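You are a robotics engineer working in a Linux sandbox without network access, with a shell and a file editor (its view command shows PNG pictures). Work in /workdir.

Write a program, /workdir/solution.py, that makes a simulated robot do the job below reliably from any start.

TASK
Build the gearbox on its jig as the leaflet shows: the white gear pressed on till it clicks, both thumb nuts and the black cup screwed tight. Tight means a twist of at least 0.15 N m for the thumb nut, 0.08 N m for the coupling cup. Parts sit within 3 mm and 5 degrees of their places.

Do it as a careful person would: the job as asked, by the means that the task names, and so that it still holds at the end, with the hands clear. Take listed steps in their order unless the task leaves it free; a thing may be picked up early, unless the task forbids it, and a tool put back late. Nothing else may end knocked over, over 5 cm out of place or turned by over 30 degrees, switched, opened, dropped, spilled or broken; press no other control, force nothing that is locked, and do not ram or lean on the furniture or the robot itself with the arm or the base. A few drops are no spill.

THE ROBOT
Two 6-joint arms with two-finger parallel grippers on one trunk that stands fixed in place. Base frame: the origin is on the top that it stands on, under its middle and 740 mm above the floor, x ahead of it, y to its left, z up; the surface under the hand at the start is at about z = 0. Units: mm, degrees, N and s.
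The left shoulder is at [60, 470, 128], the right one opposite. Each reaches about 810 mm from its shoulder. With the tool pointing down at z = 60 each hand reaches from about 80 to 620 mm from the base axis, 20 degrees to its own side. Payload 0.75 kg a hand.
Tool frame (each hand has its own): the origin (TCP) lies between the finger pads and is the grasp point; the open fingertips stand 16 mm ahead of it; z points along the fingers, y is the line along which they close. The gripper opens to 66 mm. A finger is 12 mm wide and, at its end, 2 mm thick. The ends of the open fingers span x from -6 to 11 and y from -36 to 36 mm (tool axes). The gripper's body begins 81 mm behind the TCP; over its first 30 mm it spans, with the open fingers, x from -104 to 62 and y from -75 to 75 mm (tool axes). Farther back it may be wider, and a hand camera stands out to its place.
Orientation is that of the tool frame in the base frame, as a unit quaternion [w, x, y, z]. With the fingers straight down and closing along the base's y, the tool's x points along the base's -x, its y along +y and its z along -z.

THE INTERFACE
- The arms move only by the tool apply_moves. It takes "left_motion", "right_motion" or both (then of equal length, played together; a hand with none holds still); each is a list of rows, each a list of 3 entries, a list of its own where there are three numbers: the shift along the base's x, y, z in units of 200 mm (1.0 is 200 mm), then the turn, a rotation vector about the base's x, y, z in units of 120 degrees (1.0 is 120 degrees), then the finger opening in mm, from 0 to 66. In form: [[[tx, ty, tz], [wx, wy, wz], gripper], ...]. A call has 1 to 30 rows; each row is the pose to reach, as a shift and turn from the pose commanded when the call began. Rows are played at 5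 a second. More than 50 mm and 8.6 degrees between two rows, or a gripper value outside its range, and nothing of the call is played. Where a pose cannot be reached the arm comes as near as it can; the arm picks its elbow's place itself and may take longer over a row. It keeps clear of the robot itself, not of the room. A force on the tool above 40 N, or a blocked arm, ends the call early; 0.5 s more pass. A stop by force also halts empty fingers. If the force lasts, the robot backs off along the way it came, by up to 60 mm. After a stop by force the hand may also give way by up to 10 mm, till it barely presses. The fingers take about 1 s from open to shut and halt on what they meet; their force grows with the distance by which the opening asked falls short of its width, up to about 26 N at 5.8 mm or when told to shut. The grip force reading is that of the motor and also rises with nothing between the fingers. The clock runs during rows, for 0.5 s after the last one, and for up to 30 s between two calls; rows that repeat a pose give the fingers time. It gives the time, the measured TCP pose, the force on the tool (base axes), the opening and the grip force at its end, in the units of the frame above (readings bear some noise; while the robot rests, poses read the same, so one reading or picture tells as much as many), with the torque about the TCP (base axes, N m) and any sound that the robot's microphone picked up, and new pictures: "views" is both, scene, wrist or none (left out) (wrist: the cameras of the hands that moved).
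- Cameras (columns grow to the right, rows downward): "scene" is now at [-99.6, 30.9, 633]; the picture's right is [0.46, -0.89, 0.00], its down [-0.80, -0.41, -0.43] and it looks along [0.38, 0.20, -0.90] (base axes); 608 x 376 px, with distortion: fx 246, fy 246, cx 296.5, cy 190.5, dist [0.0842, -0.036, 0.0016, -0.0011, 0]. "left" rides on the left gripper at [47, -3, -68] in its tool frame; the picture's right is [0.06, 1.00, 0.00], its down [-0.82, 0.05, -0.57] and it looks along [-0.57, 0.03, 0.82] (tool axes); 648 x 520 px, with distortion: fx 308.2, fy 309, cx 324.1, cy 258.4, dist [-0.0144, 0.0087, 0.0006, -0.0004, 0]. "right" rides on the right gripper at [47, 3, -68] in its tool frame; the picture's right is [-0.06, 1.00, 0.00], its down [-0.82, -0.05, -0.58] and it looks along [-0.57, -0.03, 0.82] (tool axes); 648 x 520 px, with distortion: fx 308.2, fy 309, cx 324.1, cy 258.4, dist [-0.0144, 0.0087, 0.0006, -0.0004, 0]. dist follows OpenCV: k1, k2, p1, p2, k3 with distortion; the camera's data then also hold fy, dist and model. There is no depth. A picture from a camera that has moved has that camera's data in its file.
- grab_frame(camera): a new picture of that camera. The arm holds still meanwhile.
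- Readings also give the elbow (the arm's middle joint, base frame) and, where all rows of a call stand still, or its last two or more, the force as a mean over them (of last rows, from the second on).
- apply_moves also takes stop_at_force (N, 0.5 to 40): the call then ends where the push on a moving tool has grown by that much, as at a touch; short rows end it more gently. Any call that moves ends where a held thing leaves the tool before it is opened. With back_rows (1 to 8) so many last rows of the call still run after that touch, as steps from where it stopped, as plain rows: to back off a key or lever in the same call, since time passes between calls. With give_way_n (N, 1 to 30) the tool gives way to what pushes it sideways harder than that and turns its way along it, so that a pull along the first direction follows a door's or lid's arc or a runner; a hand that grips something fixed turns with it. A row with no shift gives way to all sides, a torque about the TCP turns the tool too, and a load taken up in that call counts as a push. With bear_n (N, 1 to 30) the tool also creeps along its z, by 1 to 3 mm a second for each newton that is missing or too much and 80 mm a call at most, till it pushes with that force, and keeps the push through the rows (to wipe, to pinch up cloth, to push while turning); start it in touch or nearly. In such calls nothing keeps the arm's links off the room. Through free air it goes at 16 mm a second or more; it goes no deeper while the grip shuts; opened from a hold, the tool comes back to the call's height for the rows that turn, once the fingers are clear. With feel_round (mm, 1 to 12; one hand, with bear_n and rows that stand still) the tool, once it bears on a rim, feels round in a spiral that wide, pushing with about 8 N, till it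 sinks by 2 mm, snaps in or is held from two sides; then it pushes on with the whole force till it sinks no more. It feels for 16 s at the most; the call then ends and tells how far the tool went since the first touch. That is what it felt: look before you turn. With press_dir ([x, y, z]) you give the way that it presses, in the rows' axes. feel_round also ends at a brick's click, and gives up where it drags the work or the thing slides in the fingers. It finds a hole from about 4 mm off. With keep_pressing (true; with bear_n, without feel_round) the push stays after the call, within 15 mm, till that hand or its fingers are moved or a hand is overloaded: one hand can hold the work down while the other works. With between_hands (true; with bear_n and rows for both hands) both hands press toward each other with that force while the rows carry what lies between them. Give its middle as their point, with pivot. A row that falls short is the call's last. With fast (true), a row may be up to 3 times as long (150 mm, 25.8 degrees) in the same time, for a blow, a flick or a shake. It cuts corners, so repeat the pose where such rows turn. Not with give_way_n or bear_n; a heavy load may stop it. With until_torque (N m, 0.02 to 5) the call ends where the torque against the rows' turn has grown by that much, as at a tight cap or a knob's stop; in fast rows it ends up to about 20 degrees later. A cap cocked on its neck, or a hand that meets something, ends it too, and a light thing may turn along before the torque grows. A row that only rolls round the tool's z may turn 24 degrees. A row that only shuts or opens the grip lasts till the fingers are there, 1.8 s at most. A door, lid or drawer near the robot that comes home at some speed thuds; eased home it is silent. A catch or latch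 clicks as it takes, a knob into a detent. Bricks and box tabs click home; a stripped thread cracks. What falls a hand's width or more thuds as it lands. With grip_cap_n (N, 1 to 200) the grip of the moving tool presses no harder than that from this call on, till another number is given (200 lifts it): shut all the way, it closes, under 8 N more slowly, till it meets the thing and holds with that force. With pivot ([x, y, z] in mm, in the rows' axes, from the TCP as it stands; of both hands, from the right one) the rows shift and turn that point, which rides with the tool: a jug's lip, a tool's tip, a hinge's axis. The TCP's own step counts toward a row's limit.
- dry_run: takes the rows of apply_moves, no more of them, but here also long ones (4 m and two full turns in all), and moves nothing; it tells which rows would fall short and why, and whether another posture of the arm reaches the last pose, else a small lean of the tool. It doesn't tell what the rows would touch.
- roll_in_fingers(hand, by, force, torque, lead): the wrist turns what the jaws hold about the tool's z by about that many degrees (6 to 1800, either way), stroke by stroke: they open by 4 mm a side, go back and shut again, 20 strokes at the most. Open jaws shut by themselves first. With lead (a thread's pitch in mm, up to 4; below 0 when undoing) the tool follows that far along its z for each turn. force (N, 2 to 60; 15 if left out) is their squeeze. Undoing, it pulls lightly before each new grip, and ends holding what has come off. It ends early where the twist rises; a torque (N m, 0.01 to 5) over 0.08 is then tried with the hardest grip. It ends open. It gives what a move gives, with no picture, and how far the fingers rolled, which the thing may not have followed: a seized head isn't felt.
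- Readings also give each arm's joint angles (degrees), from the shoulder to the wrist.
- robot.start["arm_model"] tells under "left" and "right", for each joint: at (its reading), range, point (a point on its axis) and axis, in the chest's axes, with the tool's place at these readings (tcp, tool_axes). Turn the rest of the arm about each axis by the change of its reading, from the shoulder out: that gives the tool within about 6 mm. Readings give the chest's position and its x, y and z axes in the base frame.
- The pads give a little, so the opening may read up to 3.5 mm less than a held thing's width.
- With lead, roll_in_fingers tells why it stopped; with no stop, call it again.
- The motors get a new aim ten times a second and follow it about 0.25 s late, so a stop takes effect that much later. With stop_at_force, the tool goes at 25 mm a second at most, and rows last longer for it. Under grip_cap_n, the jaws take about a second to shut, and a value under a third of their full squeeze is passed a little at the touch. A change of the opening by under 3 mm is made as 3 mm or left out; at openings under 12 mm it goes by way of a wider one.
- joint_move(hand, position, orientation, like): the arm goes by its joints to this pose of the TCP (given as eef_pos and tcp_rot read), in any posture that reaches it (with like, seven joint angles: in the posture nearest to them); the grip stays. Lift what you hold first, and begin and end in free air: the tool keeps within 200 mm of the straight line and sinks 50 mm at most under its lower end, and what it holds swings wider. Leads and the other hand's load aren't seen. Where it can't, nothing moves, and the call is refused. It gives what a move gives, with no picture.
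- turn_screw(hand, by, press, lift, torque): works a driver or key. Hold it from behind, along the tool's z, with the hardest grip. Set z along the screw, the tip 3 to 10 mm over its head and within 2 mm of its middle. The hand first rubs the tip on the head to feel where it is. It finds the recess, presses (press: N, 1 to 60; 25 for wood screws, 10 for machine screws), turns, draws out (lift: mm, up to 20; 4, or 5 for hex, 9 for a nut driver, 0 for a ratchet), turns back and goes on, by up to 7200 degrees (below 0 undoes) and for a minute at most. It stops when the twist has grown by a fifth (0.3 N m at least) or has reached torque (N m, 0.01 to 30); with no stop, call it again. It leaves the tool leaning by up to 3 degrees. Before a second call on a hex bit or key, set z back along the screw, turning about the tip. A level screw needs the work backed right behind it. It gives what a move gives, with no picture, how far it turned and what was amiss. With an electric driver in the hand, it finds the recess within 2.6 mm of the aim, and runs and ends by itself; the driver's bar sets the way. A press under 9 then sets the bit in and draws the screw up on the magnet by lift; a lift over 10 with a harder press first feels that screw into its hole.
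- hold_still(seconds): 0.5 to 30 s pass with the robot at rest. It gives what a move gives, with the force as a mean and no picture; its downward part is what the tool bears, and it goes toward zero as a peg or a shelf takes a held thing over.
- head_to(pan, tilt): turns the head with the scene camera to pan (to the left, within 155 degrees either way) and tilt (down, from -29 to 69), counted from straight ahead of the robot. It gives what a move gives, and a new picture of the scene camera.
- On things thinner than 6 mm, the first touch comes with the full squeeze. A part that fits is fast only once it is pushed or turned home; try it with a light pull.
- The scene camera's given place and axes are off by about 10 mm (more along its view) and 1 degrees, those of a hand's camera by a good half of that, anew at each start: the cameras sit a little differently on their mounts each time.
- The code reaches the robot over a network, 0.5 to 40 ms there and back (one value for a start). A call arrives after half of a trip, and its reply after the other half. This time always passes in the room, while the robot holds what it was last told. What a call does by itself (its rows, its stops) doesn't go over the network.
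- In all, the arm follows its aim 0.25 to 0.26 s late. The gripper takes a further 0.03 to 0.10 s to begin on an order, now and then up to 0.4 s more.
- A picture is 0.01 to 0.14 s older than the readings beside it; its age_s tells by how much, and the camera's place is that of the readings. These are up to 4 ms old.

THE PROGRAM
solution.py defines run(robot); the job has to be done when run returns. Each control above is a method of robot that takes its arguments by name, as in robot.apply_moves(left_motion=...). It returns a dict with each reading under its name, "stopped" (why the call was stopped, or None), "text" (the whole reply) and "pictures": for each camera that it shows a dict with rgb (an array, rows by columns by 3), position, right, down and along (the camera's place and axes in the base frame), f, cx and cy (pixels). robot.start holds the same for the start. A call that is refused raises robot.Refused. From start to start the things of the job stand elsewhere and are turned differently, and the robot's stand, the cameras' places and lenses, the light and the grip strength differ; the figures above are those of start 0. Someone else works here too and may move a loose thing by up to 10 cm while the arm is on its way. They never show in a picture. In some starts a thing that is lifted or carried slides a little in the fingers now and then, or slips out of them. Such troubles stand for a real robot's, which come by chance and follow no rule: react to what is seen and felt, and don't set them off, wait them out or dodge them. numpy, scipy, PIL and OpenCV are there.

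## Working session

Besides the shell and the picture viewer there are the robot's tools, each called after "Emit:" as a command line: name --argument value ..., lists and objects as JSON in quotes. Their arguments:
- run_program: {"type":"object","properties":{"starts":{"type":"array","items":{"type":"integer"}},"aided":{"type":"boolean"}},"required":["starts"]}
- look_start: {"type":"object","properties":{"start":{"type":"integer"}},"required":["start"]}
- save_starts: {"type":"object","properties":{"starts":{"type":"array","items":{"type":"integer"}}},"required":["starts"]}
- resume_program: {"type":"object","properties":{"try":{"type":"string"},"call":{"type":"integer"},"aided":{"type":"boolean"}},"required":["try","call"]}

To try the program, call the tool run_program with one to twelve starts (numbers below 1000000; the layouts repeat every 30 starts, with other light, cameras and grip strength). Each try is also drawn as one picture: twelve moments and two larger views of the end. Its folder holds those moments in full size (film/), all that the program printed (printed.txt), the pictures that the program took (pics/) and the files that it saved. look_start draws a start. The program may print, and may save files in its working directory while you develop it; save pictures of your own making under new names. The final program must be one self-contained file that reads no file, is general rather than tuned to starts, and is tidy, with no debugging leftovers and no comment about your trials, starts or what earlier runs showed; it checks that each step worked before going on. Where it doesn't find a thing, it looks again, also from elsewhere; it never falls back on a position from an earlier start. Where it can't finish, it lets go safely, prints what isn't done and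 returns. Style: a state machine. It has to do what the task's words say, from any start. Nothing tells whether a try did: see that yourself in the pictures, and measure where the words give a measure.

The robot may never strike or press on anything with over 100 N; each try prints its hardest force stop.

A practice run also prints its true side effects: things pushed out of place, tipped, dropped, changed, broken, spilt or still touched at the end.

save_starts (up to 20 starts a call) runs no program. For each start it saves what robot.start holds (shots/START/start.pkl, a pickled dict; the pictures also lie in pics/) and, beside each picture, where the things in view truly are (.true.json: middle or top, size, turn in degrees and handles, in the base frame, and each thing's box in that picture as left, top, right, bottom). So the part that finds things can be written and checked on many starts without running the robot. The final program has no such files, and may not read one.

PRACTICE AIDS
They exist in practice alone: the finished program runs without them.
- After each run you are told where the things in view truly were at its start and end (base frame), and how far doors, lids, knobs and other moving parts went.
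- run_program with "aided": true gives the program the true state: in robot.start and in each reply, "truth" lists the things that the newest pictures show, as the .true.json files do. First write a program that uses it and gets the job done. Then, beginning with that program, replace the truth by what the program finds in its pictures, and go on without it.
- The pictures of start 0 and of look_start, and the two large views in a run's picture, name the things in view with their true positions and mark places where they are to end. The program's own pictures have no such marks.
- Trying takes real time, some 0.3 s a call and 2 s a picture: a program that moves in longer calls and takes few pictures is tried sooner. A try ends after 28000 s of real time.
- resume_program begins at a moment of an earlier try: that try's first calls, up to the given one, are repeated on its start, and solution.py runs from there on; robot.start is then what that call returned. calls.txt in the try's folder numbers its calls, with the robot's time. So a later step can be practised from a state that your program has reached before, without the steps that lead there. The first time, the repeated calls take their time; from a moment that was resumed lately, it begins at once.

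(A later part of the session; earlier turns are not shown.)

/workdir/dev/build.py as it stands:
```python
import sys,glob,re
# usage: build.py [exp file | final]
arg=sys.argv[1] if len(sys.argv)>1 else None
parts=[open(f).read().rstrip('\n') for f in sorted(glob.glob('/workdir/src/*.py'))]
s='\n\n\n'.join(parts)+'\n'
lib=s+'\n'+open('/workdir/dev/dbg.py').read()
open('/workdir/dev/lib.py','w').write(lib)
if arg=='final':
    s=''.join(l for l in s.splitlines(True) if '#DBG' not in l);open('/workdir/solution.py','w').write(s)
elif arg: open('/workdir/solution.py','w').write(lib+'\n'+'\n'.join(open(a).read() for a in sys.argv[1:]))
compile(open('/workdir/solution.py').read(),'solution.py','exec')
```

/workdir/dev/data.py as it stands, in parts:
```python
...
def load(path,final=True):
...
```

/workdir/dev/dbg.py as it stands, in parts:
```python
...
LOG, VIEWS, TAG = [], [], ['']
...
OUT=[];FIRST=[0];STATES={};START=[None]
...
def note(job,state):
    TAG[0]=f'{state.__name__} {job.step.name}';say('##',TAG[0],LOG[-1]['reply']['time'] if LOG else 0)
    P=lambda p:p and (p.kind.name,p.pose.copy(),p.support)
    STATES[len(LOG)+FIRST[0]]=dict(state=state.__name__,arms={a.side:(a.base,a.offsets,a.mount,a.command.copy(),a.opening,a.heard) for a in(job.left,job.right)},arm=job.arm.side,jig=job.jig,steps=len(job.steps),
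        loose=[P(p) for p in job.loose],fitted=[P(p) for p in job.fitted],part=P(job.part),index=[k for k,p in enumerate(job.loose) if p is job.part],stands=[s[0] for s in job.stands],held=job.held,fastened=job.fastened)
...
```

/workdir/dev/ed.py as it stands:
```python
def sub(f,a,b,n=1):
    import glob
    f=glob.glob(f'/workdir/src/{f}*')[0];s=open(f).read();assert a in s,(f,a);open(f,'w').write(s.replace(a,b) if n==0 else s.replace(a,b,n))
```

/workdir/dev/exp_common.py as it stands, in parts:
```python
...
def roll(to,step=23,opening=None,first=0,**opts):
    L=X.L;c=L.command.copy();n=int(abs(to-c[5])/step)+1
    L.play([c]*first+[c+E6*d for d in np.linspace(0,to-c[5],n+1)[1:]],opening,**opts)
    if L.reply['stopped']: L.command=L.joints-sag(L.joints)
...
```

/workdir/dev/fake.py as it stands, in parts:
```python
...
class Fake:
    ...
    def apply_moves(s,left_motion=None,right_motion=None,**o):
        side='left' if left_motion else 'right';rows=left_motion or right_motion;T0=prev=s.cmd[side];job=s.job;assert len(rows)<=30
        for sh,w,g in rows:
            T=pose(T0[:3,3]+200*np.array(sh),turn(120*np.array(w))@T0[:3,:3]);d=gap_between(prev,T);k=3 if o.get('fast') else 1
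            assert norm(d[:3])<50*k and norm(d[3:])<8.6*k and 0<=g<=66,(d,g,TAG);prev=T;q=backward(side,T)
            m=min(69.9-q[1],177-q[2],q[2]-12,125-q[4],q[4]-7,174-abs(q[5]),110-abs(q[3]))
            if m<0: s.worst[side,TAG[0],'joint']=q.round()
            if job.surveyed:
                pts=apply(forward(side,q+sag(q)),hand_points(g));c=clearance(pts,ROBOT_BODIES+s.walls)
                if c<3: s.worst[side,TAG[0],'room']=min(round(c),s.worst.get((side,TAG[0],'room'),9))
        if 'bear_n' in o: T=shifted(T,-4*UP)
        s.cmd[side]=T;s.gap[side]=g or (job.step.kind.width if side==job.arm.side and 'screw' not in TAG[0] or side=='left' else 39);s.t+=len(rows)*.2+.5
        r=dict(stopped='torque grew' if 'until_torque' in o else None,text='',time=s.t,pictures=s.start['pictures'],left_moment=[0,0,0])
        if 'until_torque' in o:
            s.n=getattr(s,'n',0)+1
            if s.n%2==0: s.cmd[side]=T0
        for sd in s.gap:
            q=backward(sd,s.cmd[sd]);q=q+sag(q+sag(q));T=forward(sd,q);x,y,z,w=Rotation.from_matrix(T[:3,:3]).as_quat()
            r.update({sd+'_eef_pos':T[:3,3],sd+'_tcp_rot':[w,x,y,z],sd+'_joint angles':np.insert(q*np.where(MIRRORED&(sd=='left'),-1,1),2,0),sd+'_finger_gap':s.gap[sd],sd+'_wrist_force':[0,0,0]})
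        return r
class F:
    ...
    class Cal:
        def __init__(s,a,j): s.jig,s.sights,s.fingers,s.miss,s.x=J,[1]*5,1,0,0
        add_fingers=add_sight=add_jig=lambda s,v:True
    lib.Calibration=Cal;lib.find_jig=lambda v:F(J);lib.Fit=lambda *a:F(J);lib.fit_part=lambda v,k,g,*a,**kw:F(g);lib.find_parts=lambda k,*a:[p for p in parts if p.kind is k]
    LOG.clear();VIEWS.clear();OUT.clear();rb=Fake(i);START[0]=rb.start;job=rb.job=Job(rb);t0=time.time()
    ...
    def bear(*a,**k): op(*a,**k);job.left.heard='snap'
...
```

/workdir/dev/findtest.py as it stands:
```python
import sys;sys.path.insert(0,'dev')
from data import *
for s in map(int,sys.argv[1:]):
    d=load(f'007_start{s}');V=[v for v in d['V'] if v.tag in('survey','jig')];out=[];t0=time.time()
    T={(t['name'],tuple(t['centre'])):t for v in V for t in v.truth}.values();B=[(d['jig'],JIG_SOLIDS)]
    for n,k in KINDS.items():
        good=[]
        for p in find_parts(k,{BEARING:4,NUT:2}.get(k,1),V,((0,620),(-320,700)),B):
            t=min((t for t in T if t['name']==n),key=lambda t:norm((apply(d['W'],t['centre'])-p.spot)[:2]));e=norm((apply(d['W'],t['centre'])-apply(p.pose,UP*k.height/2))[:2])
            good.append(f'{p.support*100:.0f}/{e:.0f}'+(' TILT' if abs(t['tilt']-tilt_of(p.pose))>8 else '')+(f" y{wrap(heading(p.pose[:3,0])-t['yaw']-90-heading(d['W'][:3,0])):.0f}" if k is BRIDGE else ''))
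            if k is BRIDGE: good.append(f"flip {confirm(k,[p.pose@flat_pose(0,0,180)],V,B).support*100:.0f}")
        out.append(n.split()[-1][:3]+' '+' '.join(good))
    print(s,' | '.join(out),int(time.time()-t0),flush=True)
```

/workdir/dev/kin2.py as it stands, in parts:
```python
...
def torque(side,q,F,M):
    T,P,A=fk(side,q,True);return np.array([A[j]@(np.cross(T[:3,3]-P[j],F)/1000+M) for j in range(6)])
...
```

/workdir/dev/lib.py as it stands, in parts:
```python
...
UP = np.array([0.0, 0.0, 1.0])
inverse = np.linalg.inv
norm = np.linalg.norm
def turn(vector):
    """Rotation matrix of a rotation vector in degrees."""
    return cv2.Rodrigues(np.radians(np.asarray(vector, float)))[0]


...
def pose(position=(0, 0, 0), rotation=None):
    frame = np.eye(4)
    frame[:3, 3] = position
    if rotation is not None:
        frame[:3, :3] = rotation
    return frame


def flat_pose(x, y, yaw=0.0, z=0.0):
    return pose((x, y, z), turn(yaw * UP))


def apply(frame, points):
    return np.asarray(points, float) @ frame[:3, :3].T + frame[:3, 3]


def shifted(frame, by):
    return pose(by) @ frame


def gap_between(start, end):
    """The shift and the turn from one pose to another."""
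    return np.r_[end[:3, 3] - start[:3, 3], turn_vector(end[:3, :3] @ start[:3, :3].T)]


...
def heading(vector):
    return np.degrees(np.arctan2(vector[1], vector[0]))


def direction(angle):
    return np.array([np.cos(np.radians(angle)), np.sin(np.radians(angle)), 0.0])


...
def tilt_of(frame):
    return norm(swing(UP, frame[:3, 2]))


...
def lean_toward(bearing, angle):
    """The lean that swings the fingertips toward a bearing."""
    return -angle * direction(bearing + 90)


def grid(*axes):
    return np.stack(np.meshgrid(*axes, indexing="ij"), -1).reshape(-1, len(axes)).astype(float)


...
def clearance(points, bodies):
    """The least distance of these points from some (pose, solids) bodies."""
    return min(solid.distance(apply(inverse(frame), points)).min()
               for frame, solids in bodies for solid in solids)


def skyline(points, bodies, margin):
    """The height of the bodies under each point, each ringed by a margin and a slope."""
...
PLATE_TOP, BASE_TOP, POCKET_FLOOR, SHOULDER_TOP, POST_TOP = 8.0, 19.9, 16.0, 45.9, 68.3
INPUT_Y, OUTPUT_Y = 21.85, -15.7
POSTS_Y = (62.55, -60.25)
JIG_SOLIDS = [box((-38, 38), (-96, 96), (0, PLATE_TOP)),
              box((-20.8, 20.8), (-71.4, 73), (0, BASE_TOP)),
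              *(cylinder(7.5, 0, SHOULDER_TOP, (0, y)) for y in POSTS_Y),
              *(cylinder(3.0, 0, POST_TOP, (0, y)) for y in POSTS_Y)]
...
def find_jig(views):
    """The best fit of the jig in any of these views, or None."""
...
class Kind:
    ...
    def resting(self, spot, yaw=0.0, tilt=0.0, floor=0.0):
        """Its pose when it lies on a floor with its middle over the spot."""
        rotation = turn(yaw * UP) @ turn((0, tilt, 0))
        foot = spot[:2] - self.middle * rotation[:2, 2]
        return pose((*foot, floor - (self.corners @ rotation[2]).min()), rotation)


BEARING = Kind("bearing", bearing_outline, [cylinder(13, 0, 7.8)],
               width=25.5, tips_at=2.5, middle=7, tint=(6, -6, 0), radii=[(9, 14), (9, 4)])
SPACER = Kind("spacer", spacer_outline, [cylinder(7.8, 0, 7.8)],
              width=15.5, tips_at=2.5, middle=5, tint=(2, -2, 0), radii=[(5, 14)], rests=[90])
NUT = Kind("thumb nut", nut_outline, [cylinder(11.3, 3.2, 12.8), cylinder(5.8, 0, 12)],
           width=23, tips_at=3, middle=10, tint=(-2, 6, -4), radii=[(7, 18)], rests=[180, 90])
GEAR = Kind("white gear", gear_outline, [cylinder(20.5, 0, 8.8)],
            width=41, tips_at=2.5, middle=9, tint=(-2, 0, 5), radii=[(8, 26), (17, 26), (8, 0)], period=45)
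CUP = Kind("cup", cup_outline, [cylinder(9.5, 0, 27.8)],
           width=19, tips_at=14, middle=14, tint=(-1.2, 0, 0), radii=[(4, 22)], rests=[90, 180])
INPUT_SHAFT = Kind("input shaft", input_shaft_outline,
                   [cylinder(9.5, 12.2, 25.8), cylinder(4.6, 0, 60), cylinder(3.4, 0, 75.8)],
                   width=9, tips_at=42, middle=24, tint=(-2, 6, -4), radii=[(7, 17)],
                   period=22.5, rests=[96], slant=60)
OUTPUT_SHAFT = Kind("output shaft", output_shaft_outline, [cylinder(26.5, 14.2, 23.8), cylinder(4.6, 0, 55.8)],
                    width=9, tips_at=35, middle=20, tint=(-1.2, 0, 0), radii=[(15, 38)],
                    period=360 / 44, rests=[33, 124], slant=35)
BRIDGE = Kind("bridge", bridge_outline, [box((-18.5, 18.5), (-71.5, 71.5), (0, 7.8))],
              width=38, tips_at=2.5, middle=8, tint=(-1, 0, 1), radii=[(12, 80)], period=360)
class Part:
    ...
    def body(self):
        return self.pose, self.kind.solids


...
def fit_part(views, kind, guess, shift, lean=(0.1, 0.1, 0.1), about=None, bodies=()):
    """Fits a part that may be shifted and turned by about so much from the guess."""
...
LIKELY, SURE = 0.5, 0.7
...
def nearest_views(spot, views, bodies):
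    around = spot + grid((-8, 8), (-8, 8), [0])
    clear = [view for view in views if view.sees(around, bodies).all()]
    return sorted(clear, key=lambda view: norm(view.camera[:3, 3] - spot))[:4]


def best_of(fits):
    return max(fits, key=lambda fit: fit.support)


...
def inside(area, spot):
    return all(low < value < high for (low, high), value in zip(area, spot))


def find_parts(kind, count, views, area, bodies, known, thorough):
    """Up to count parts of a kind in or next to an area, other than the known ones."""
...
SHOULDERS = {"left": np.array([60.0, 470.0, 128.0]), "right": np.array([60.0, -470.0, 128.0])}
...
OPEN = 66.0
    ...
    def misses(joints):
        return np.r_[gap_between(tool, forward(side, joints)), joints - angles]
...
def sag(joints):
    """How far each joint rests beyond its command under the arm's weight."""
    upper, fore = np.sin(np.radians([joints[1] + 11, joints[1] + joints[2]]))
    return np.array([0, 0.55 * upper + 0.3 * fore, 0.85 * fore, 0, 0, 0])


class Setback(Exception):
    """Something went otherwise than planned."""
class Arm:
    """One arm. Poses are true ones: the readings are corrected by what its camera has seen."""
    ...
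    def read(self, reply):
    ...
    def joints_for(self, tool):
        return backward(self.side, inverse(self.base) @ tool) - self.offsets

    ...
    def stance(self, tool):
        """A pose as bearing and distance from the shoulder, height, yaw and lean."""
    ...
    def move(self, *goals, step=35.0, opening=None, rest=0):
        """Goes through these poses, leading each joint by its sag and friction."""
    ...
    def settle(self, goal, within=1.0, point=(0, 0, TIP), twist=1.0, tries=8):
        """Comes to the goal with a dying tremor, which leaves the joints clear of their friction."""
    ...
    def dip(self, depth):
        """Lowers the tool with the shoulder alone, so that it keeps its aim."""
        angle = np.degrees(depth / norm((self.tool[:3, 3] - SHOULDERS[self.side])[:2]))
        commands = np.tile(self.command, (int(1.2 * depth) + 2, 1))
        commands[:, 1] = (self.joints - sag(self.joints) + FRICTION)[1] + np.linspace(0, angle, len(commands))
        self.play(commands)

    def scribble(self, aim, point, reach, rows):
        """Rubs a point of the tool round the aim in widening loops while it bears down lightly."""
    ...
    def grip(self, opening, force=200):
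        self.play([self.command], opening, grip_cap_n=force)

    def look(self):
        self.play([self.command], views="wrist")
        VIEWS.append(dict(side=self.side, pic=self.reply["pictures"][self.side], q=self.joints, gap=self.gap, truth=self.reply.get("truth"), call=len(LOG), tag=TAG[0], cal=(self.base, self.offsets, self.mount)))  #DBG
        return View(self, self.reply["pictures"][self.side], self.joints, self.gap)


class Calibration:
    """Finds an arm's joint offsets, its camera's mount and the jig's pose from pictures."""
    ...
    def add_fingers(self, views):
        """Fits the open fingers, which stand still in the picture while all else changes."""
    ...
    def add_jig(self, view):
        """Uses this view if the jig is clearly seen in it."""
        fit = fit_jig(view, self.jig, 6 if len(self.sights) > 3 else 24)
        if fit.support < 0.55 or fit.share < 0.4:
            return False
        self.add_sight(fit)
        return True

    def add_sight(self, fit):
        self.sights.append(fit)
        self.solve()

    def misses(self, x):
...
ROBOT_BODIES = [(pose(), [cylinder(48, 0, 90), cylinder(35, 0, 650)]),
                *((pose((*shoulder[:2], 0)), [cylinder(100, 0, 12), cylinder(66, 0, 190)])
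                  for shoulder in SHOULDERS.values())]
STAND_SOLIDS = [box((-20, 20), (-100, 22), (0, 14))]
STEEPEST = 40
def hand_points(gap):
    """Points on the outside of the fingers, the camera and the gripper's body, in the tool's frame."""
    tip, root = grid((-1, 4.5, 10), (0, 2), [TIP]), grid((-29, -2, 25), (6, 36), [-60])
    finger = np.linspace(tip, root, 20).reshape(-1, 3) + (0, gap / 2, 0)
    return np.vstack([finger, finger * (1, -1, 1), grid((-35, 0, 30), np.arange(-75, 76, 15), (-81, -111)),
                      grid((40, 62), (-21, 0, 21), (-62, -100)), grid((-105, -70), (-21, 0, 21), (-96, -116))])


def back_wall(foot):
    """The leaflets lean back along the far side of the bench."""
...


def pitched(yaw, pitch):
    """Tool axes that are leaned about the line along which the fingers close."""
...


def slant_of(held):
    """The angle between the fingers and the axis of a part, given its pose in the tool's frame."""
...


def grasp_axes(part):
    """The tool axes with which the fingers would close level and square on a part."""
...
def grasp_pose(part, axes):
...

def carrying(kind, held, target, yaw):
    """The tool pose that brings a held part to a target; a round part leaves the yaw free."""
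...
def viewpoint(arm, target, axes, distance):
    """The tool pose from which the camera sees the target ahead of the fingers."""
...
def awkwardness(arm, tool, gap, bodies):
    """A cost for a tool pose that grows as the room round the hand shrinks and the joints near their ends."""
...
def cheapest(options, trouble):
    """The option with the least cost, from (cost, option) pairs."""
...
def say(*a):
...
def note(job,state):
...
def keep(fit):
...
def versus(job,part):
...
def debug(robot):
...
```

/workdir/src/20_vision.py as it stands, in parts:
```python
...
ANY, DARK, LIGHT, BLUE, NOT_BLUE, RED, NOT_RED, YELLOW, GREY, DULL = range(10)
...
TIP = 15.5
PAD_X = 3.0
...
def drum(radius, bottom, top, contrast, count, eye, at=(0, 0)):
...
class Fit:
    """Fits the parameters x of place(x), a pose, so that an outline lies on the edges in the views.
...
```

```bash
cd /workdir && python - <<'E'
import sys;sys.path.insert(0,'dev')
from ed import sub
sub('20','YELLOW, GREY, DULL = range(10)','YELLOW, GREY, DULL, CRIMSON = range(11)')
sub('20','''[1.2, 0, -1.2], [1.2, -0.3, -0.3],
''','''[1.2, 0, -1.2], [1.2, -0.3, -0.3],
    [-0.85, 1.3, 0],
''')
sub('35','drum(7.95, 1, 8, RED','drum(7.95, 1, 8, CRIMSON')
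sub('35','''    Besides upright, it can lie at the tilts in rests.
''','''    Besides upright, it can lie at the tilts in rests. A reversible part is the same both ways up.
''')
sub('35','period=0, rests=(), slant=12):','period=0, rests=(), slant=12, reversible=False):')
sub('35','self.period, self.rests, self.slant = period, rests, slant','self.period, self.rests, self.slant, self.reversible = period, rests, slant, reversible')
sub('35','width=25.5, tips_at=2.5, middle=7, tint=(6, -6, 0), radii=[(9, 14), (9, 4)])','width=25.5, tips_at=3.3, middle=7, tint=(6, -6, 0), radii=[(9, 14), (9, 4)],\n               reversible=True)')
sub('35','radii=[(5, 14)], rests=[90])','radii=[(5, 14)],\n              rests=[90], reversible=True)')
sub('35','(17, 26), (8, 0)], period=45)','(17, 26), (8, 0)],\n            period=45, reversible=True)')
sub('35','''    def __init__(self, kind, frame, support=1.0):
''','''    def __init__(self, kind, frame, support=1.0):
        if kind.reversible and frame[2, 2] < 0:
            frame = frame @ pose(kind.height * UP, turn((180, 0, 0)))
''')
sub('37','''               for tilt, count in zip(range(0, 181, 30), (1, 6, 10, 12, 10, 6, 1))
               for yaw in range(0, 360, 360 // count)]''','''               for tilt, count in zip(range(0, 181, 30), (1, 6, 10, 12, 10, 6, 1))
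               for yaw in range(0, 360, 360 // count) if tilt <= 90 or not kind.reversible]''')
sub('40','''        self.base, self.offsets, self.heard = np.eye(4), np.zeros(6), ""
''','''        self.base, self.offsets, self.heard, self.bearing_down = np.eye(4), np.zeros(6), "", False
''')
sub('40','''        astray = stopped or "out of reach" in self.reply["text"]
        self.command = self.joints - sag(self.joints) if astray or "bear_n" in options else np.array(commands[-1])
''','''        self.bearing_down = "bear_n" in options
        astray = stopped or self.bearing_down or "out of reach" in self.reply["text"]
        self.command = self.joints - sag(self.joints) if astray else np.array(commands[-1])
''')
sub('40','''        centre = wanted - sag(wanted)
        size, phase''','''        centre = wanted - sag(wanted)
        centre[4] += 0 if self.bearing_down else WRIST_GIVE
        size, phase''')
sub('40','OPEN = 66.0\n','WRIST_GIVE = 0.75\nOPEN = 66.0\n')
sub('50','''    floor = apply(part.pose, kind.corners)[:, 2].min()
    return shifted(tool, UP * max(0.0, floor + 1.5 - apply(tool, hand_points(kind.width)[:6])[:, 2].min()))''','''    floor = apply(part.pose, kind.corners)[:, 2].min() + min(kind.tips_at - 0.5, 2.8)
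    return shifted(tool, UP * max(0.0, floor - apply(tool, hand_points(kind.width)[:6])[:, 2].min()))''')
E
cat > src/60_job.py <<'E'
# ---------------------------------------------------------------- the job

class Step:
    """A part and its seat on the jig.

    Each gate is a height over the seat at which the part meets a hole or a pin, with the height
    under which it has surely gone through. A threaded part has a pitch and a torque.
    """

    def __init__(self, name, kind, y, z, gates, pitch=0.0, torque=0.0):
        self.name, self.kind, self.seat = name, kind, pose((0, y, z))
        self.gates, self.pitch, self.torque = gates, pitch, torque


STEPS = [
    Step("lower output bearing", BEARING, OUTPUT_Y, 16, [(4, 2.7)]),
    Step("lower input bearing", BEARING, INPUT_Y, 16, [(4, 2.7)]),
    Step("output shaft", OUTPUT_SHAFT, OUTPUT_Y, 13, [(11, 4)]),
    Step("input shaft", INPUT_SHAFT, INPUT_Y, 13, [(12.5, 4)]),
    Step("bridge", BRIDGE, np.mean(POSTS_Y), 46, [(43, 39), (22.3, 13)]),
    Step("first thumb nut", NUT, POSTS_Y[0], 54, [(14.3, 10)], pitch=1.0, torque=0.2),
    Step("second thumb nut", NUT, POSTS_Y[1], 54, [(14.3, 10)], pitch=1.0, torque=0.2),
    Step("upper output bearing", BEARING, OUTPUT_Y, 54, [(16, 11), (4, 2.7)]),
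    Step("upper input bearing", BEARING, INPUT_Y, 54, [(35, 31), (19, 14), (4, 2.7)]),
    Step("spacer", SPACER, INPUT_Y, 62, [(27, 23), (11, 5)]),
    Step("white gear", GEAR, INPUT_Y, 70, [(19, 7)]),
    Step("black cup", CUP, INPUT_Y, 79, [(10, 7.5)], pitch=1.25, torque=0.12),
]
BENCH = ((0, 620), (-320, 700))
PARKED = {"left": pose((300, 540, 260), pointing_down(-30)),
          "right": pose((330, -470, 260), pointing_down(30))}
# Views of the bench: place, yaw and pitch of the tool.
BENCH_VIEWS = {
    "left": [((380, 470, 280), 70, 0), ((430, 530, 280), 0, -10), ((400, 330, 280), 0, -10),
             ((400, 140, 250), -35, 0), ((330, 190, 300), -90, 0), ((210, 150, 280), -130, 0),
             ((240, 370, 280), -170, 0), ((350, 610, 300), -90, -5), ((330, 400, 310), -90, 0)],
    "right": [((420, -310, 290), 45, 0), ((330, -330, 280), 90, 0), ((190, -240, 280), 130, 0),
              ((290, -110, 280), 90, 10), ((400, -180, 250), 45, 0), ((300, -130, 280), -50, -5)]}
# Views of the jig: the tool's yaw, the bearing and size of its lean, and the least distance.
JIG_VIEWS = {
    "left": [(-170, 0, 0, 215), (-130, -100, 16, 225), (-90, -40, -13, 240), (-90, -90, 8, 200),
             (-40, -85, -14, 215), (0, -30, 16, 210), (40, 40, -5, 220)],
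    "right": [(70, 70, 28, 400), (130, 95, 42, 320), (10, 45, 42, 320), (-40, 80, 45, 260),
              (-70, 85, 42, 240)]}


class Job:
    """The state machine. Each state is a method that returns the next, or None at the end."""

    def __init__(self, robot):
        self.robot = robot
        self.left, self.right = Arm(robot, "left"), Arm(robot, "right")
        self.arm = self.right
        self.jig, self.surveyed = None, False
        self.steps, self.loose, self.fitted, self.stands = list(STEPS), [], [], []
        self.part, self.held, self.fastened = None, None, False
        self.visits = Counter()

    def run(self):
        state = self.survey
        while state and self.visits[state] < 12:
            self.visits[state] += 1
            note(self, state)  #DBG
            try:
                state = state()
            except (Setback, self.robot.Refused) as setback:
                print(f"{self.step.name}: {setback}")
                say("SETBACK", setback)  #DBG
                state = self.recover
        self.finish()

    # ---- what is known

    @property
    def step(self):
        return self.steps[0]

    @property
    def seat(self):
        return self.jig @ self.step.seat

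    def things(self):
        """Everything on the bench but the part that is being worked on."""
        return [(self.jig, JIG_SOLIDS), *self.stands,
                *(part.body for part in self.fitted + self.loose if part is not self.part)]

    def obstacles(self, spot):
        """What a hand at this spot has to keep clear of."""
        near = [body for body in self.things() if norm(body[0][:2, 3] - spot[:2]) < 260]
        return [*near, *ROBOT_BODIES, back_wall(max(self.jig[0, 3] + 155, spot[0] + 22))]

    def at_hand(self, kind):
        return [part for part in self.loose if part.kind is kind]

    def take_stock(self, views, area):
        """Replaces what is known of the loose parts in an area by what these views show."""
        hiding = [(self.jig, JIG_SOLIDS), *(part.body for part in self.fitted), *ROBOT_BODIES]
        self.loose = [part for part in self.loose if not inside(area, part.spot)
                      or len(nearest_views(part.spot, views, hiding)) < 4]
        for kind, needed in Counter(step.kind for step in self.steps).items():
            missing = needed - len(self.at_hand(kind))
            if missing:
                self.loose += find_parts(kind, missing, views, area, hiding, self.loose + self.fitted,
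                                         thorough=self.surveyed and kind is self.step.kind)
        self.stands = self.stands or [(pose((*part.spot[:2], 0), self.jig[:3, :3]), STAND_SOLIDS)
                                      for part in self.at_hand(INPUT_SHAFT)]
        for part in self.loose: say(" have", *versus(self, part))  #DBG

    def look_at_jig(self):
        """A view whose pose is corrected by where it shows the jig."""
        view, part = self.arm.look(), self.part
        bodies = [other.body for other in self.fitted]
        bodies.append(part.body if self.held is None else (view.tool @ self.held, part.kind.solids))
        spread, reaches = np.array([0.7, 0.7, 0.4, 0.15, 0.15, 0.2]), (3, 2, 1.5)
        if self.arm is self.right:
            spread, reaches = 4 * spread, (6, 4, *reaches)
        fit = Fit([view], jig_outline, nudged(self.jig), spread, reaches, None, JIG_SOLIDS, bodies)
        if fit.support > 0.45:
            view.correction = self.jig @ inverse(fit.pose)
        say(" jig", fit.x, fit.support, fit.share)  #DBG
        return view

    def check_hold(self, view):
        """Makes sure that the part is between the fingers and sees how it lies there."""
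        kind, pads = self.part.kind, view.tool @ pose((PAD_X, 0, TIP - 4))
        if not kind.width - 4 < self.arm.gap < kind.width + 3:
            raise Setback(f"the fingers stand at {self.arm.gap} mm")

        def swung(angle, slide):
            guess = pads @ pose(slide * UP, turn((0, angle, 0))) @ inverse(pads) @ view.tool
            return fit_part([view], kind, guess @ self.held, (4, 1, 0.5), (1, 7, 2), pads)

        fit = swung(0, 0)
        if fit.support < SURE:
            other = best_of(swung(angle, slide) for angle in range(-36, 37, 12) for slide in (0, 4))
            fit = other if other.support > fit.support + 0.1 else fit
        say(" held", self.arm.gap, gap_between(self.held, inverse(view.tool) @ fit.pose)[:5].round(1), fit.support, *versus(self, Part(kind, fit.pose))); keep(fit)  #DBG
        if fit.support > LIKELY:
            self.held = inverse(view.tool) @ fit.pose

    # ---- moving about

    def use(self, arm):
        """Lets this arm have the bench."""
        if arm is not self.arm:
            self.travel(PARKED[self.arm.side])
            self.arm = arm

    def travel(self, goal, opening=None):
        """Goes to the goal over everything on the way, and no higher with a part in hand."""
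        arm = self.arm
        points, bodies = hand_points(arm.opening), [] if self.jig is None else self.things()
        if self.held is not None:
            points = np.vstack([hand_points(arm.gap), apply(self.held, self.part.kind.corners)])
        elif self.part:
            bodies.append(self.part.body)

        def clear(tool, least_lift):
            outside = apply(tool, points)
            lift = (skyline(outside, bodies, 25) + 18 - outside[:, 2]).max()
            return shifted(tool, max(lift, least_lift) * UP)

        way = arm.way(arm.tool, goal, 25)
        lifted = [clear(tool, 0 if self.held is None else -60) for tool in way[:-1]]
        arm.move(clear(arm.tool, 0), *lifted, clear(goal, 0), goal, opening=opening)

    def look_from(self, tool):
        self.travel(tool, OPEN)
        return self.arm.look()

    def look_over_bench(self, arm, turned):
        self.use(arm)
        tools = [pose(place, pitched(yaw + turned, pitch))
                 for place, yaw, pitch in BENCH_VIEWS[arm.side]]
        return [self.look_from(tool) for tool in tools if arm.reaches(tool)]

    def look_round(self, spot, turned):
        """Views of a spot from four sides, by the nearer arm."""
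        arm = min((self.left, self.right),
                  key=lambda arm: norm(spot - SHOULDERS[arm.side]) - 100 * (arm is self.arm))
        self.use(arm)
        bearing, obstacles, views = heading(spot - SHOULDERS[arm.side]), self.obstacles(spot), []
        for yaw in bearing + turned + np.array([-135, -45, 45, 135]):
            for lean in (0, 15, -15, 30, -30):
                tool = viewpoint(arm, spot, pointing_down(yaw, lean_toward(bearing, lean)), 270)
                if awkwardness(arm, tool, OPEN, obstacles) < 5:
                    views.append(self.look_from(tool))
                    break
        return views

    def calibrate(self, views):
        """Finds the errors of the arm in use from more views of the jig; gives the jig's pose."""
        arm, first = self.arm, find_jig(views)
        if first is None:
            raise Setback("the jig isn't in view")
        calibration = Calibration(arm, flat_pose(*first.pose[:2, 3], heading(first.pose[:3, 0])))
        calibration.add_fingers(views)
        calibration.add_sight(first)
        for yaw, bearing, lean, least in JIG_VIEWS[arm.side]:
            axes = pointing_down(yaw, lean_toward(bearing, lean))
            for distance in range(least, 500, 20):
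                tool = viewpoint(arm, apply(calibration.jig, BASE_TOP * UP), axes, distance)
                if arm.reaches(tool):
                    views.append(self.look_from(tool))
                    calibration.add_jig(views[-1])
                    break
        calibration.add_fingers(views)
        say(" cal", len(calibration.sights), calibration.fingers is not None, np.median(abs(calibration.misses(calibration.x))), calibration.x)  #DBG
        if len(calibration.sights) < 4:
            raise Setback("the jig isn't seen clearly")
        return calibration.jig

    # ---- taking and leaving

    def poised(self, grasp, margin):
        """The grasp drawn back until the fingertips are that far from the part."""
        nearest = apply(inverse(grasp) @ self.part.pose, self.part.kind.corners)[:, 2].min()
        return grasp @ pose((nearest - TIP - margin) * UP)

    def grasps(self, part):
        """Costs and (part, arm, tool axes, opening) of the ways to take a part."""
        self.part, kind = part, part.kind
        obstacles = [*self.obstacles(part.spot), part.body]
        for axes in grasp_axes(part):
            tool = grasp_pose(part, axes)
            slant = slant_of(inverse(tool) @ part.pose)
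            for arm in (self.left, self.right):
                detour = 15 * (arm is self.right or slant > kind.slant)
                detour += 0.15 * slant + max(0.0, slant - STEEPEST)
                for opening in (kind.width + 16, kind.width + 8):
                    cost = awkwardness(arm, tool, opening, obstacles) + detour
                    yield cost, (part, arm, axes, opening)

    def look_closely(self):
        """Tells whether the part is where it was, and places it more exactly."""
        view, part = self.arm.look(), self.part
        turned = 6 if part.kind is BRIDGE or not upright(part.pose) else 0.1
        fits = [fit_part([view], part.kind, part.pose @ flat_pose(0, 0, spin), (8, 8, 0.5),
                         (0.5, 0.5, turned), bodies=self.things())
                for spin in ((0, 180) if part.kind is BRIDGE else [0])]
        fit = max(fits, key=lambda fit: fit.support + 0.08 * (fit is fits[0]))
        say(" close", [(f.x[:6].round(1), round(f.support, 2)) for f in fits], *versus(self, Part(part.kind, fit.pose))); keep(fit)  #DBG
        if fit.support > LIKELY:
            part.pose = fit.pose
        return fit.support > LIKELY

    def grasp(self, axes, opening):
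        """Closes the fingers on the part, coming from just above it."""
        arm, part = self.arm, self.part
        grasp = grasp_pose(part, axes)
        above = self.poised(grasp, 5)
        arm.move(above, opening=opening, rest=2)
        arm.settle(above, 2.0, tries=3)
        if norm(above[:3, 3] - grasp[:3, 3]) > 12:
            arm.move(grasp @ pose(-3 * UP), step=8)
        arm.settle(grasp, 0.9, tries=6)
        if norm(gap_between(grasp, arm.tool)[:3]) > 3:
            raise Setback("the fingers don't get down beside the part")
        say(" grasp", gap_between(grasp, arm.tool)[:3])  #DBG
        arm.grip(0)
        self.held = inverse(arm.tool) @ part.pose
        self.held[1, 3] = 0
        self.loose.remove(part)

    def let_go(self):
        arm = self.arm
        self.part.pose, self.held = arm.tool @ self.held, None
        arm.grip(self.part.kind.width + 8)
        arm.move(self.poised(arm.tool, 8), step=8)

    def seating(self):
        """Costs and yaws of the ways for the left hand to fit the part as it is held."""
        kind, obstacles = self.step.kind, self.obstacles(self.seat[:3, 3])
        for yaw in range(-180, 180, 30):
            tool = carrying(kind, self.held, shifted(self.seat, 5 * UP), yaw)
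            yield awkwardness(self.left, tool, kind.width + 8, obstacles) - tool[1, 0], yaw

    def carry_on(self):
        """The state for the part in hand: to its seat if it fits as it is held."""
        fits = (self.arm is self.left and slant_of(self.held) <= self.step.kind.slant
                and min(self.seating())[0] < np.inf)
        return self.fit if fits else self.set_down

    def hold_gear(self):
        """Keeps the input shaft from turning, with the right hand on the white gear."""
        arm, gear = self.right, apply(self.seat, -3.5 * UP)
        stretch = (gear - apply(arm.base, SHOULDERS["right"]))[:2]

        def toward(short, pitch=70):
            """The hand comes from the side as far as its reach allows, to keep the wrist bent."""
            bearing = heading(stretch) + np.interp(norm(stretch) - short, (720, 800), (20, 4))
            axes = pointing_down(bearing + 180, lean_toward(bearing, pitch))
            return pose(gear - short * direction(bearing) - axes @ (4, 0, TIP), axes)

        self.travel(shifted(self.left.tool, (0, 60, 40)))
        self.arm = arm
        try:
            self.travel(shifted(toward(80, 60), 90 * UP), OPEN)
            arm.move(shifted(toward(40), 25 * UP), step=10)
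            gear = apply(inverse(self.look_at_jig().correction), gear)
            arm.settle(shifted(toward(25), 3 * UP), 2, tries=3)
            short = next((mm for mm in range(12) if arm.joints_for(toward(mm))[1] < 69), 12)
            arm.settle(toward(short + 6), 2, tries=2)
            arm.settle(toward(short), 1.5, tries=5)
            arm.grip(0, 15)
            say(" hold", short, gap_between(toward(short), arm.tool), arm.joints, arm.gap)  #DBG
        finally:
            self.arm = self.left
        if not GEAR.width - 7 < arm.gap < GEAR.width + 3:
            raise Setback("the right hand has missed the gear")

    def free_gear(self):
        arm = self.right
        if self.arm is self.left and norm(arm.tool[:3, 3] - self.jig[:3, 3]) < 250:
            arm.grip(OPEN)
            back = arm.tool @ pose(-35 * UP)
            arm.move(shifted(back, 10 * UP), step=10)
            arm.move(shifted(back @ pose(-40 * UP), 70 * UP), PARKED["right"])

    # ---- the states

    def survey(self):
        """Measures both arms against the jig and finds the parts."""
        self.right.base = np.eye(4)
        seen = []
        for arm in (self.left, self.right):
            views = self.look_over_bench(arm, 10 * (self.visits[self.survey] - 1))
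            jig = self.calibrate(views)
            self.jig = jig if arm is self.left else self.jig
            arm.base = self.jig @ inverse(jig)
            seen += views
        self.use(self.left)
        self.take_stock(seen, BENCH)
        self.surveyed = True
        return self.pick

    def search(self):
        """Looks round the spot where the part was last, and then over the whole bench."""
        turned = (0, 20, -20)[(self.visits[self.search] - 1) % 3]
        if self.part:
            self.loose = [part for part in self.loose if part is not self.part]
            spot = self.part.spot * (1, 1, 0)
            views = self.look_round(spot, turned)
            self.part = None
            if views:
                self.take_stock(views, [(value - 160, value + 160) for value in spot[:2]])
        if not self.at_hand(self.step.kind):
            self.visits["bench"] += 1
            if self.visits["bench"] > 3:
                print(f"{self.step.name}: not found")
                return None
            views = self.look_over_bench(self.right, turned) + self.look_over_bench(self.left, turned)
            self.take_stock(views + self.look_round(self.jig[:3, 3], turned), BENCH)
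        return self.pick

    def pick(self):
        """Takes a part for this step after a close look; one that lies on something goes first."""
        parts = self.at_hand(self.step.kind)
        if not parts:
            return self.search
        highest = max(part.spot[2] for part in parts)
        options = [(cost + 60 * max(0.0, SURE - part.support), grasp) for part in parts
                   if part.spot[2] > highest - 3 for cost, grasp in self.grasps(part)]
        self.part, arm, axes, opening = cheapest(options, "no hand gets at the part")
        self.use(arm)
        say(" plan", arm.side, arm.stance(grasp_pose(self.part, axes)).round(), opening, *versus(self, self.part))  #DBG
        self.travel(self.poised(grasp_pose(self.part, axes), 25), OPEN)
        if not self.look_closely():
            print(f"{self.step.name}: the part isn't where it was")
            return self.search
        self.grasp(min(grasp_axes(self.part), key=lambda other: norm(other - axes)), opening)
        arm.move(shifted(arm.tool, 20 * UP), step=8)
        self.check_hold(arm.look())
        return self.carry_on()

    def set_down(self):
        """Lays the held part on a free spot, as upright as it can, for the left hand to take."""
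        arm, kind, held = self.arm, self.part.kind, self.held
        spots = grid(np.arange(170, 400, 15), np.arange(-60, 500, 15), [6])
        room = distances(spots, self.things() + ROBOT_BODIES).clip(None, kind.radius + 45)
        strain = sum(abs(norm(spots - SHOULDERS[side], axis=1) - 400).clip(120)
                     for side in (arm.side, "left"))
        merit = room - 0.5 * strain - 0.05 * norm(spots - arm.tool[:3, 3], axis=1)
        pitch = min(range(-STEEPEST, STEEPEST + 1),
                    key=lambda pitch: tilt_of(pitched(0, pitch) @ held[:3, :3]))
        edges = np.linspace(kind.corners, np.roll(kind.corners, 2, 0), 9).reshape(-1, 3)
        outside = np.vstack([apply(held, kind.corners), hand_points(kind.width)])
        options = []
        for rank, spot in enumerate(spots[np.argsort(-merit)[:12]]):
            obstacles = self.obstacles(spot)
            for yaw in range(0, 360, 15):
                tool = pose(spot, pitched(yaw, pitch))
                tool = shifted(tool, (0.7 - apply(tool, outside)[:, 2].min()) * UP)
                crowding = max(0.0, 25 - distances(apply(tool @ held, edges), obstacles).min())
                cost = awkwardness(arm, tool, kind.width + 16, obstacles)
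                options.append((cost + 0.5 * crowding + 0.2 * rank, tool))
        tool = cheapest(options, "there is no room to lay the part down")
        say(" down", arm.stance(tool), tool[:3, 3], tilt_of(tool @ held))  #DBG
        self.travel(shifted(tool, 8 * UP))
        arm.settle(shifted(tool, 4 * UP), 1.5, tries=3)
        arm.dip(apply(arm.tool, TIP * UP)[2] - apply(tool, TIP * UP)[2])
        self.let_go()
        if not upright(self.part.pose):
            return self.search
        self.part.pose = kind.resting(self.part.spot, heading(self.part.pose[:3, 0]))
        self.loose.append(self.part)
        return self.pick

    def fit(self):
        """Carries the part over its seat, feels it through each gate and lets go."""
        arm, step, seat = self.left, self.step, self.seat
        yaw = cheapest(self.seating(), "the hand doesn't get at the seat")
        widening = 0.4 * min(self.visits[self.fit] - 1, 3)

        def over(height):
            return carrying(step.kind, self.held, shifted(seat, height * UP), yaw)

        def foot():
            return (arm.tool @ self.held)[:3, 3]

        def height():
            return foot()[2] - seat[2, 3]

        def feel(aim, reach, rows):
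            arm.scribble(aim, self.held[:3, 3], reach, rows)
            say(" scr ", gap_between(seat, arm.tool @ self.held)[:3], arm.force)  #DBG
            if step.kind in (INPUT_SHAFT, OUTPUT_SHAFT):
                self.check_hold(arm.look())
                if tilt_of(arm.tool @ self.held) > 7:
                    raise Setback("the shaft has swung in the fingers")

        self.travel(over(step.gates[0][0] + 10))
        arm.settle(over(step.gates[0][0] + 7), 2.0, tries=3)
        view = self.look_at_jig()
        self.check_hold(view)
        if tilt_of(view.tool @ self.held) > 8:
            return self.carry_on()
        seat = inverse(view.correction) @ seat
        for entry, through in step.gates:
            if height() > entry + 2:
                twist = 0.3 if step.kind is BRIDGE else 2
                arm.settle(over(entry + 2.5), 0.7, self.held[:3, 3], twist, tries=5)
                say(" over", entry, gap_between(seat, arm.tool @ self.held)[:3])  #DBG
                arm.dip(3.5)
                say(" dip ", gap_between(seat, arm.tool @ self.held)[:3], arm.force)  #DBG
            for reach in (1.0, 1.6, 2.2, 2.8):
                if height() > max(through, entry - 3):
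                    feel(seat[:3, 3], reach + widening, 20)
            for _ in range(4):
                if through < height() < entry - 3:
                    feel(foot(), 0, 12)
            if height() > through + 1:
                raise Setback("the part doesn't go down")
        self.let_go()
        return self.check

    def check(self):
        """Sees from two sides whether the part sits in its place."""
        arm, step, seat, kind = self.left, self.step, self.seat, self.step.kind
        axes = pointing_down(arm.stance(arm.tool)[3])
        arm.move(pose(seat[:3, 3] + (kind.height + 60) * UP, axes), opening=OPEN)
        views = [self.look_at_jig()]
        self.travel(viewpoint(arm, seat[:3, 3], pitched(-20, 20), 175))
        views.append(self.look_at_jig())
        fit = best_of(fit_part(views, kind, shifted(seat, lift * UP), (2, 2, 3), (5, 5, 0.5),
                               bodies=self.things())
                      for lift in np.arange(0, step.gates[0][0] + 2, 2.5))
        offset, tilt = (fit.pose - seat)[:3, 3], tilt_of(fit.pose)
        aside, high = norm(offset[:2]), offset[2]
        say(" check", offset, tilt, fit.support, *versus(self, Part(kind, fit.pose))); keep(fit)  #DBG
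        if fit.support < 0.57:
            print(f"{step.name}: the part isn't at its seat")
            return self.search
        self.part.pose = fit.pose
        in_line = aside < 2 and tilt < 9 and high < step.gates[-1][1] + 2
        home = in_line and high < 1.4 and (tilt < 3 or kind not in (BEARING, BRIDGE))
        if home and (self.fastened or not (step.pitch or kind is GEAR)):
            return self.advance
        if in_line and step.pitch:
            return self.screw
        if in_line and kind in (GEAR, BEARING) and (self.fastened or self.visits["presses"] < 2):
            return self.press
        print(f"{step.name}: {high:.1f} mm high, {aside:.1f} mm aside, {tilt:.0f} degrees askew")
        self.visits["presses"] = 0
        self.loose.append(self.part)
        return self.pick

    def advance(self):
        """Counts the step as done."""
        self.fitted.append(Part(self.step.kind, self.seat))
        self.steps.pop(0)
        self.part, self.fastened, self.left.heard = None, False, ""
        self.visits.clear()
        return self.pick if self.steps else None

    def press(self):
        """Pushes the part home with the fingertips: a bearing lightly, the gear till it clicks."""
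        arm, kind, tips = self.left, self.step.kind, (4, 0, TIP)

        def over(height):
            axes = pointing_down(-90)
            return pose(apply(self.seat, (kind.height + height) * UP) - axes @ tips, axes)

        self.visits["presses"] += 1
        self.travel(over(14), 20)
        arm.settle(over(6), 0.8, tips, 3)
        for force in (8, 14, 20, 24, 28, 32) if kind is GEAR else (5, 10):
            if "snap" not in arm.heard:
                arm.bear(over(1.5), force, tips)
                say(" press", force, gap_between(over(0), arm.tool), arm.force, arm.heard)  #DBG
        arm.bear(over(3), 0, tips, rows=3)
        arm.move(over(25), step=10)
        self.fastened = "snap" in arm.heard
        return self.check

    def screw(self):
        """Turns the part down its thread, stroke by stroke, till it twice withstands the torque."""
        arm, step, kind = self.left, self.step, self.step.kind
        height = self.part.pose[2, 3] - self.seat[2, 3]
        axes = pointing_down(heading(self.seat[:3, 3] - SHOULDERS["left"]) + 155)

        def wound_back(height):
            tips = apply(self.seat, (max(height, 0) + kind.tips_at) * UP)
            return pose(tips - axes @ (PAD_X, 0, TIP), axes)

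        if kind is CUP:
            self.hold_gear()
        self.travel(wound_back(height + kind.height), kind.width + 12)
        arm.settle(wound_back(height + kind.height), 2, twist=5, tries=3)
        stops = 0
        for _ in range(14):
            arm.settle(wound_back(height), 1.4, twist=5, tries=4)
            arm.grip(0, 20 if kind is CUP else 200)
            if not kind.width - 4 < arm.gap < kind.width + 3:
                raise Setback("the fingers have missed the part")
            start = arm.joints[5]
            arm.twist(155 - start, step.pitch, until_torque=step.torque)
            turned = arm.joints[5] - start
            height -= step.pitch * turned / 360
            stops = 0 if not arm.reply["stopped"] else stops + 1 if turned < 90 else 1
            say(" stroke", turned, height, arm.gap, apply(inverse(self.seat) @ arm.tool, (PAD_X, 0, TIP)), arm.reply["left_moment"][2], arm.force, bool(arm.reply["stopped"]), arm.heard, arm.reply["right_finger_gap"])  #DBG
            arm.grip(kind.width + 7)
            if stops == 2:
                break
            arm.twist(-155 - arm.joints[5])
        arm.move(shifted(arm.tool, 45 * UP), step=8)
        self.free_gear()
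        self.fastened = stops == 2
        return self.check

    def recover(self):
        """Backs off after a setback and goes on from what is still in hand."""
        arm = self.arm
        if self.held is not None and not -4 < arm.gap - self.part.kind.width < 3:
            self.part.pose, self.held = self.part.kind.resting(arm.tool[:3, 3]), None
        if self.held is None:
            arm.grip(min(max(arm.opening, arm.gap + 8), OPEN))
        arm.move(shifted(arm.tool, 30 * UP), step=8)
        if not self.surveyed:
            return self.survey
        if self.held is not None:
            return self.carry_on()
        self.free_gear()
        at_seat = (arm is self.left and self.part and self.part not in self.loose
                   and norm((self.part.pose - self.seat)[:2, 3]) < 15)
        return self.check if at_seat else self.search

    def finish(self):
        """Lays down what is still held, takes the hands clear and tells what is left."""
        endings = [self.set_down] * (self.held is not None) + [self.free_gear] * self.surveyed
        for ending in [*endings, lambda: self.travel(PARKED[self.arm.side])]:
            try:
                ending()
            except (Setback, self.robot.Refused) as setback:
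                print(setback)
        left = ", ".join(step.name for step in self.steps)
        print(f"Not done: {left}" if left else "The gearbox is built.")


def run(robot):
    return debug(robot)  #DBG
    Job(robot).run()
E
python - <<'E'
import sys;sys.path.insert(0,'dev')
from ed import sub
sub('10','''def clearance(points, bodies):
    """The least distance of these points from some (pose, solids) bodies."""
    return min(solid.distance(apply(inverse(frame), points)).min()
               for frame, solids in bodies for solid in solids)
''','''def distances(points, bodies):
    """How far each point is from the nearest of some (pose, solids) bodies."""
    return np.min([solid.distance(apply(inverse(frame), points))
                   for frame, solids in bodies for solid in solids], axis=0)
''')
sub('37','clearance(corners, bodies))','distances(corners, bodies).min())')
sub('50','room = clearance(points, bodies)','room = distances(points, bodies).min()')
sub('50','elif abs(part.pose[2, 2]) < 0.99:','elif not upright(part.pose):')
sub('10','''def pointing_down(''','''def upright(frame):
    """Whether the frame's z is about plumb, either way up."""
    return abs(frame[2, 2]) > 0.99


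def pointing_down(''')
sub('40','''    def way(self, start, end, count):
        """Poses from start to end, in an arc round the shoulder and within the wrist's range."""
        stances = np.linspace(self.stance(start), self.stance(end), count + 1)[1:]
''','''    def way(self, start, end, step):
        """Poses from start to end, in an arc round the shoulder and within the wrist's range."""
        first, last = self.stance(start), self.stance(end)
        count = max(norm(end[:3, 3] - start[:3, 3]) / step, norm((last - first)[3:]) / 7.5, 1)
        stances = np.linspace(first, last, int(np.ceil(count)) + 1)[1:]
''')
sub('40','''            count = int(np.ceil(max(norm(goal[:3, 3] - tool[:3, 3]) / step,
                                    norm((self.stance(goal) - self.stance(tool))[3:]) / 7.5, 1)))
            for tool in self.way(tool, goal, count):''','''            for tool in self.way(tool, goal, step):''')
sub('40','''        self.miss = np.median(abs(self.misses(self.x)))
''','')
sub('35','''    return max(fits, key=lambda fit: fit.support)''','''    return best_of(fits)''')
sub('37','''def best_of(fits):
    return max(fits, key=lambda fit: fit.support)


''','')
sub('20','''def nudged(''','''def best_of(fits):
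    return max(fits, key=lambda fit: fit.support)


def nudged(''')
E
python dev/build.py dev/none.py
sed -i 's/c=clearance(pts,ROBOT_BODIES+s.walls)/c=distances(pts,ROBOT_BODIES+s.walls).min()/; s/s.jig,s.sights,s.fingers,s.miss,s.x=J,\[1\]\*5,1,0,0/s.jig,s.sights,s.fingers,s.misses,s.x=J,[1]*5,1,abs,0/; s/lambda k,\*a:\[p for/lambda k,*a,**kw:[p for/; s/def bear(\*a,\*\*k): op(\*a,\*\*k);job.left.heard=.snap./def bear(*a,**k): op(*a,**k);job.left.heard="snap"/' dev/fake.py
sed -i 's/((0,620),(-320,700)),B):/((0,620),(-320,700)),B,[],False):/' dev/findtest.py
(python dev/fake.py 0 2 7 9 13 8 > /tmp/a.txt 2>&1 &  python dev/findtest.py $(ls -d runs/007_* | sed 's/.*start//' | head -6) > /tmp/b.txt 2>&1; wait); cat /tmp/a.txt /tmp/b.txt
```

```text
0 393 701 34 ok [] {}
2 422 758 35 ok ['bridge', 'second thumb nut'] {('right', 'screw black cup', 'joint'): array([ 55.,  32.,  93., 114.,  31.,  51.])}
7 412 738 37 ok ['bridge'] {}
9 464 848 47 ok ['bridge', 'second thumb nut', 'white gear', 'black cup'] {}
13 459 846 45 ok ['bridge', 'upper input bearing', 'spacer', 'black cup'] {('right', 'screw black cup', 'joint'): array([ 55.,  32.,  93., 114.,  31.,  51.])}
8 411 740 33 ok ['second thumb nut'] {}
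11 bea 100/1 96/1 95/0 92/3 | sha 82/0 | sha 68/1 | bri 76/1 y-0 flip 60 | spa 80/1 | nut 94/1 69/0 | gea 100/1 | cup 73/1 73
12 bea 100/1 100/1 99/2 96/0 | sha 76/1 | sha 75/1 | bri 78/1 y-0 flip 67 | spa 87/1 | nut 73/1 | gea 88/1 | cup 80/2 40
13 bea 100/0 100/1 100/1 99/1 | sha 95/0 | sha 83/1 | bri 88/2 y1 flip 72 | spa 95/1 | nut 96/2 91/0 | gea 100/1 | cup 90/4 35
15 bea 100/1 100/0 100/1 100/0 | sha 91/1 | sha 78/1 | bri 91/1 y0 flip 72 | spa 98/1 | nut 95/1 92/1 | gea 100/1 | cup 97/1 48
16 bea 100/1 100/2 100/1 100/1 | sha 89/1 | sha 77/0 | bri 89/2 y-0 flip 74 | spa 95/2 | nut 95/1 92/3 | gea 100/1 | cup 92/3 35
2 bea 100/1 100/0 100/0 99/0 | sha 92/1 | sha 85/0 | bri 91/1 y0 flip 79 | spa 100/1 | nut 98/1 96/1 | gea 100/1 | cup 96/1 48
```

```bash
cd /workdir && python - <<'E'
import pickle
s=pickle.load(open('shots/0/start.pkl','rb'))
print([j['range'] for j in s['arm_model']['right']['joints']] if 'joints' in s['arm_model']['right'] else s['arm_model']['right'])
E
python - <<'E'
s=open('/workdir/dev/dbg.py').read()
s=s.replace('''    P=lambda p:p and (p.kind.name''','''    if LOG and LOG[-1]['reply']['time']>LIMIT[0]: job.visits.update({getattr(job,n):99 for n in 'pick search fit check recover set_down'.split()})
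    P=lambda p:p and (p.kind.name''',1).replace("OUT=[];","LIMIT=[2300];OUT=[];")
open('/workdir/dev/dbg.py','w').write(s)
E
python dev/build.py dev/none.py
```

```text
{'at': [0.01, -3.77, 0.0, 99.18, -0.11, 85.42, -0.19], 'range': [[-175.0, 175.0], [-104.0, 70.0], [0.0, 0.0], [2.0, 178.0], [-175.0, 175.0], [-105.0, 126.0], [-175.0, 175.0]], 'point': [[60.0, -470.0, -48.0], [60.0, -470.0, 0.0], [60.0, -470.0, 0.0], [99.7, -470.0, 303.3], [298.8, -470.0, 284.4], [398.4, -470.0, 275.0], [396.8, -470.2, 170.3]], 'axis': [[0.0, 0.0, 1.0], [-0.0001, 1.0, 0.0], [0.0, 0.0, 0.0], [-0.0001, 1.0, 0.0], [0.9955, 0.0001, -0.0943], [-0.0003, 1.0, -0.002], [-0.0145, -0.002, -0.9999]], 'slides': [False, False, False, False, False, False, False], 'tcp': [395.5, -470.4, 75.3], 'tool_axes': [[-0.9999, -0.0028, 0.0137], [-0.0028, 1.0, -0.0019], [-0.0137, -0.002, -0.9999]]}
```

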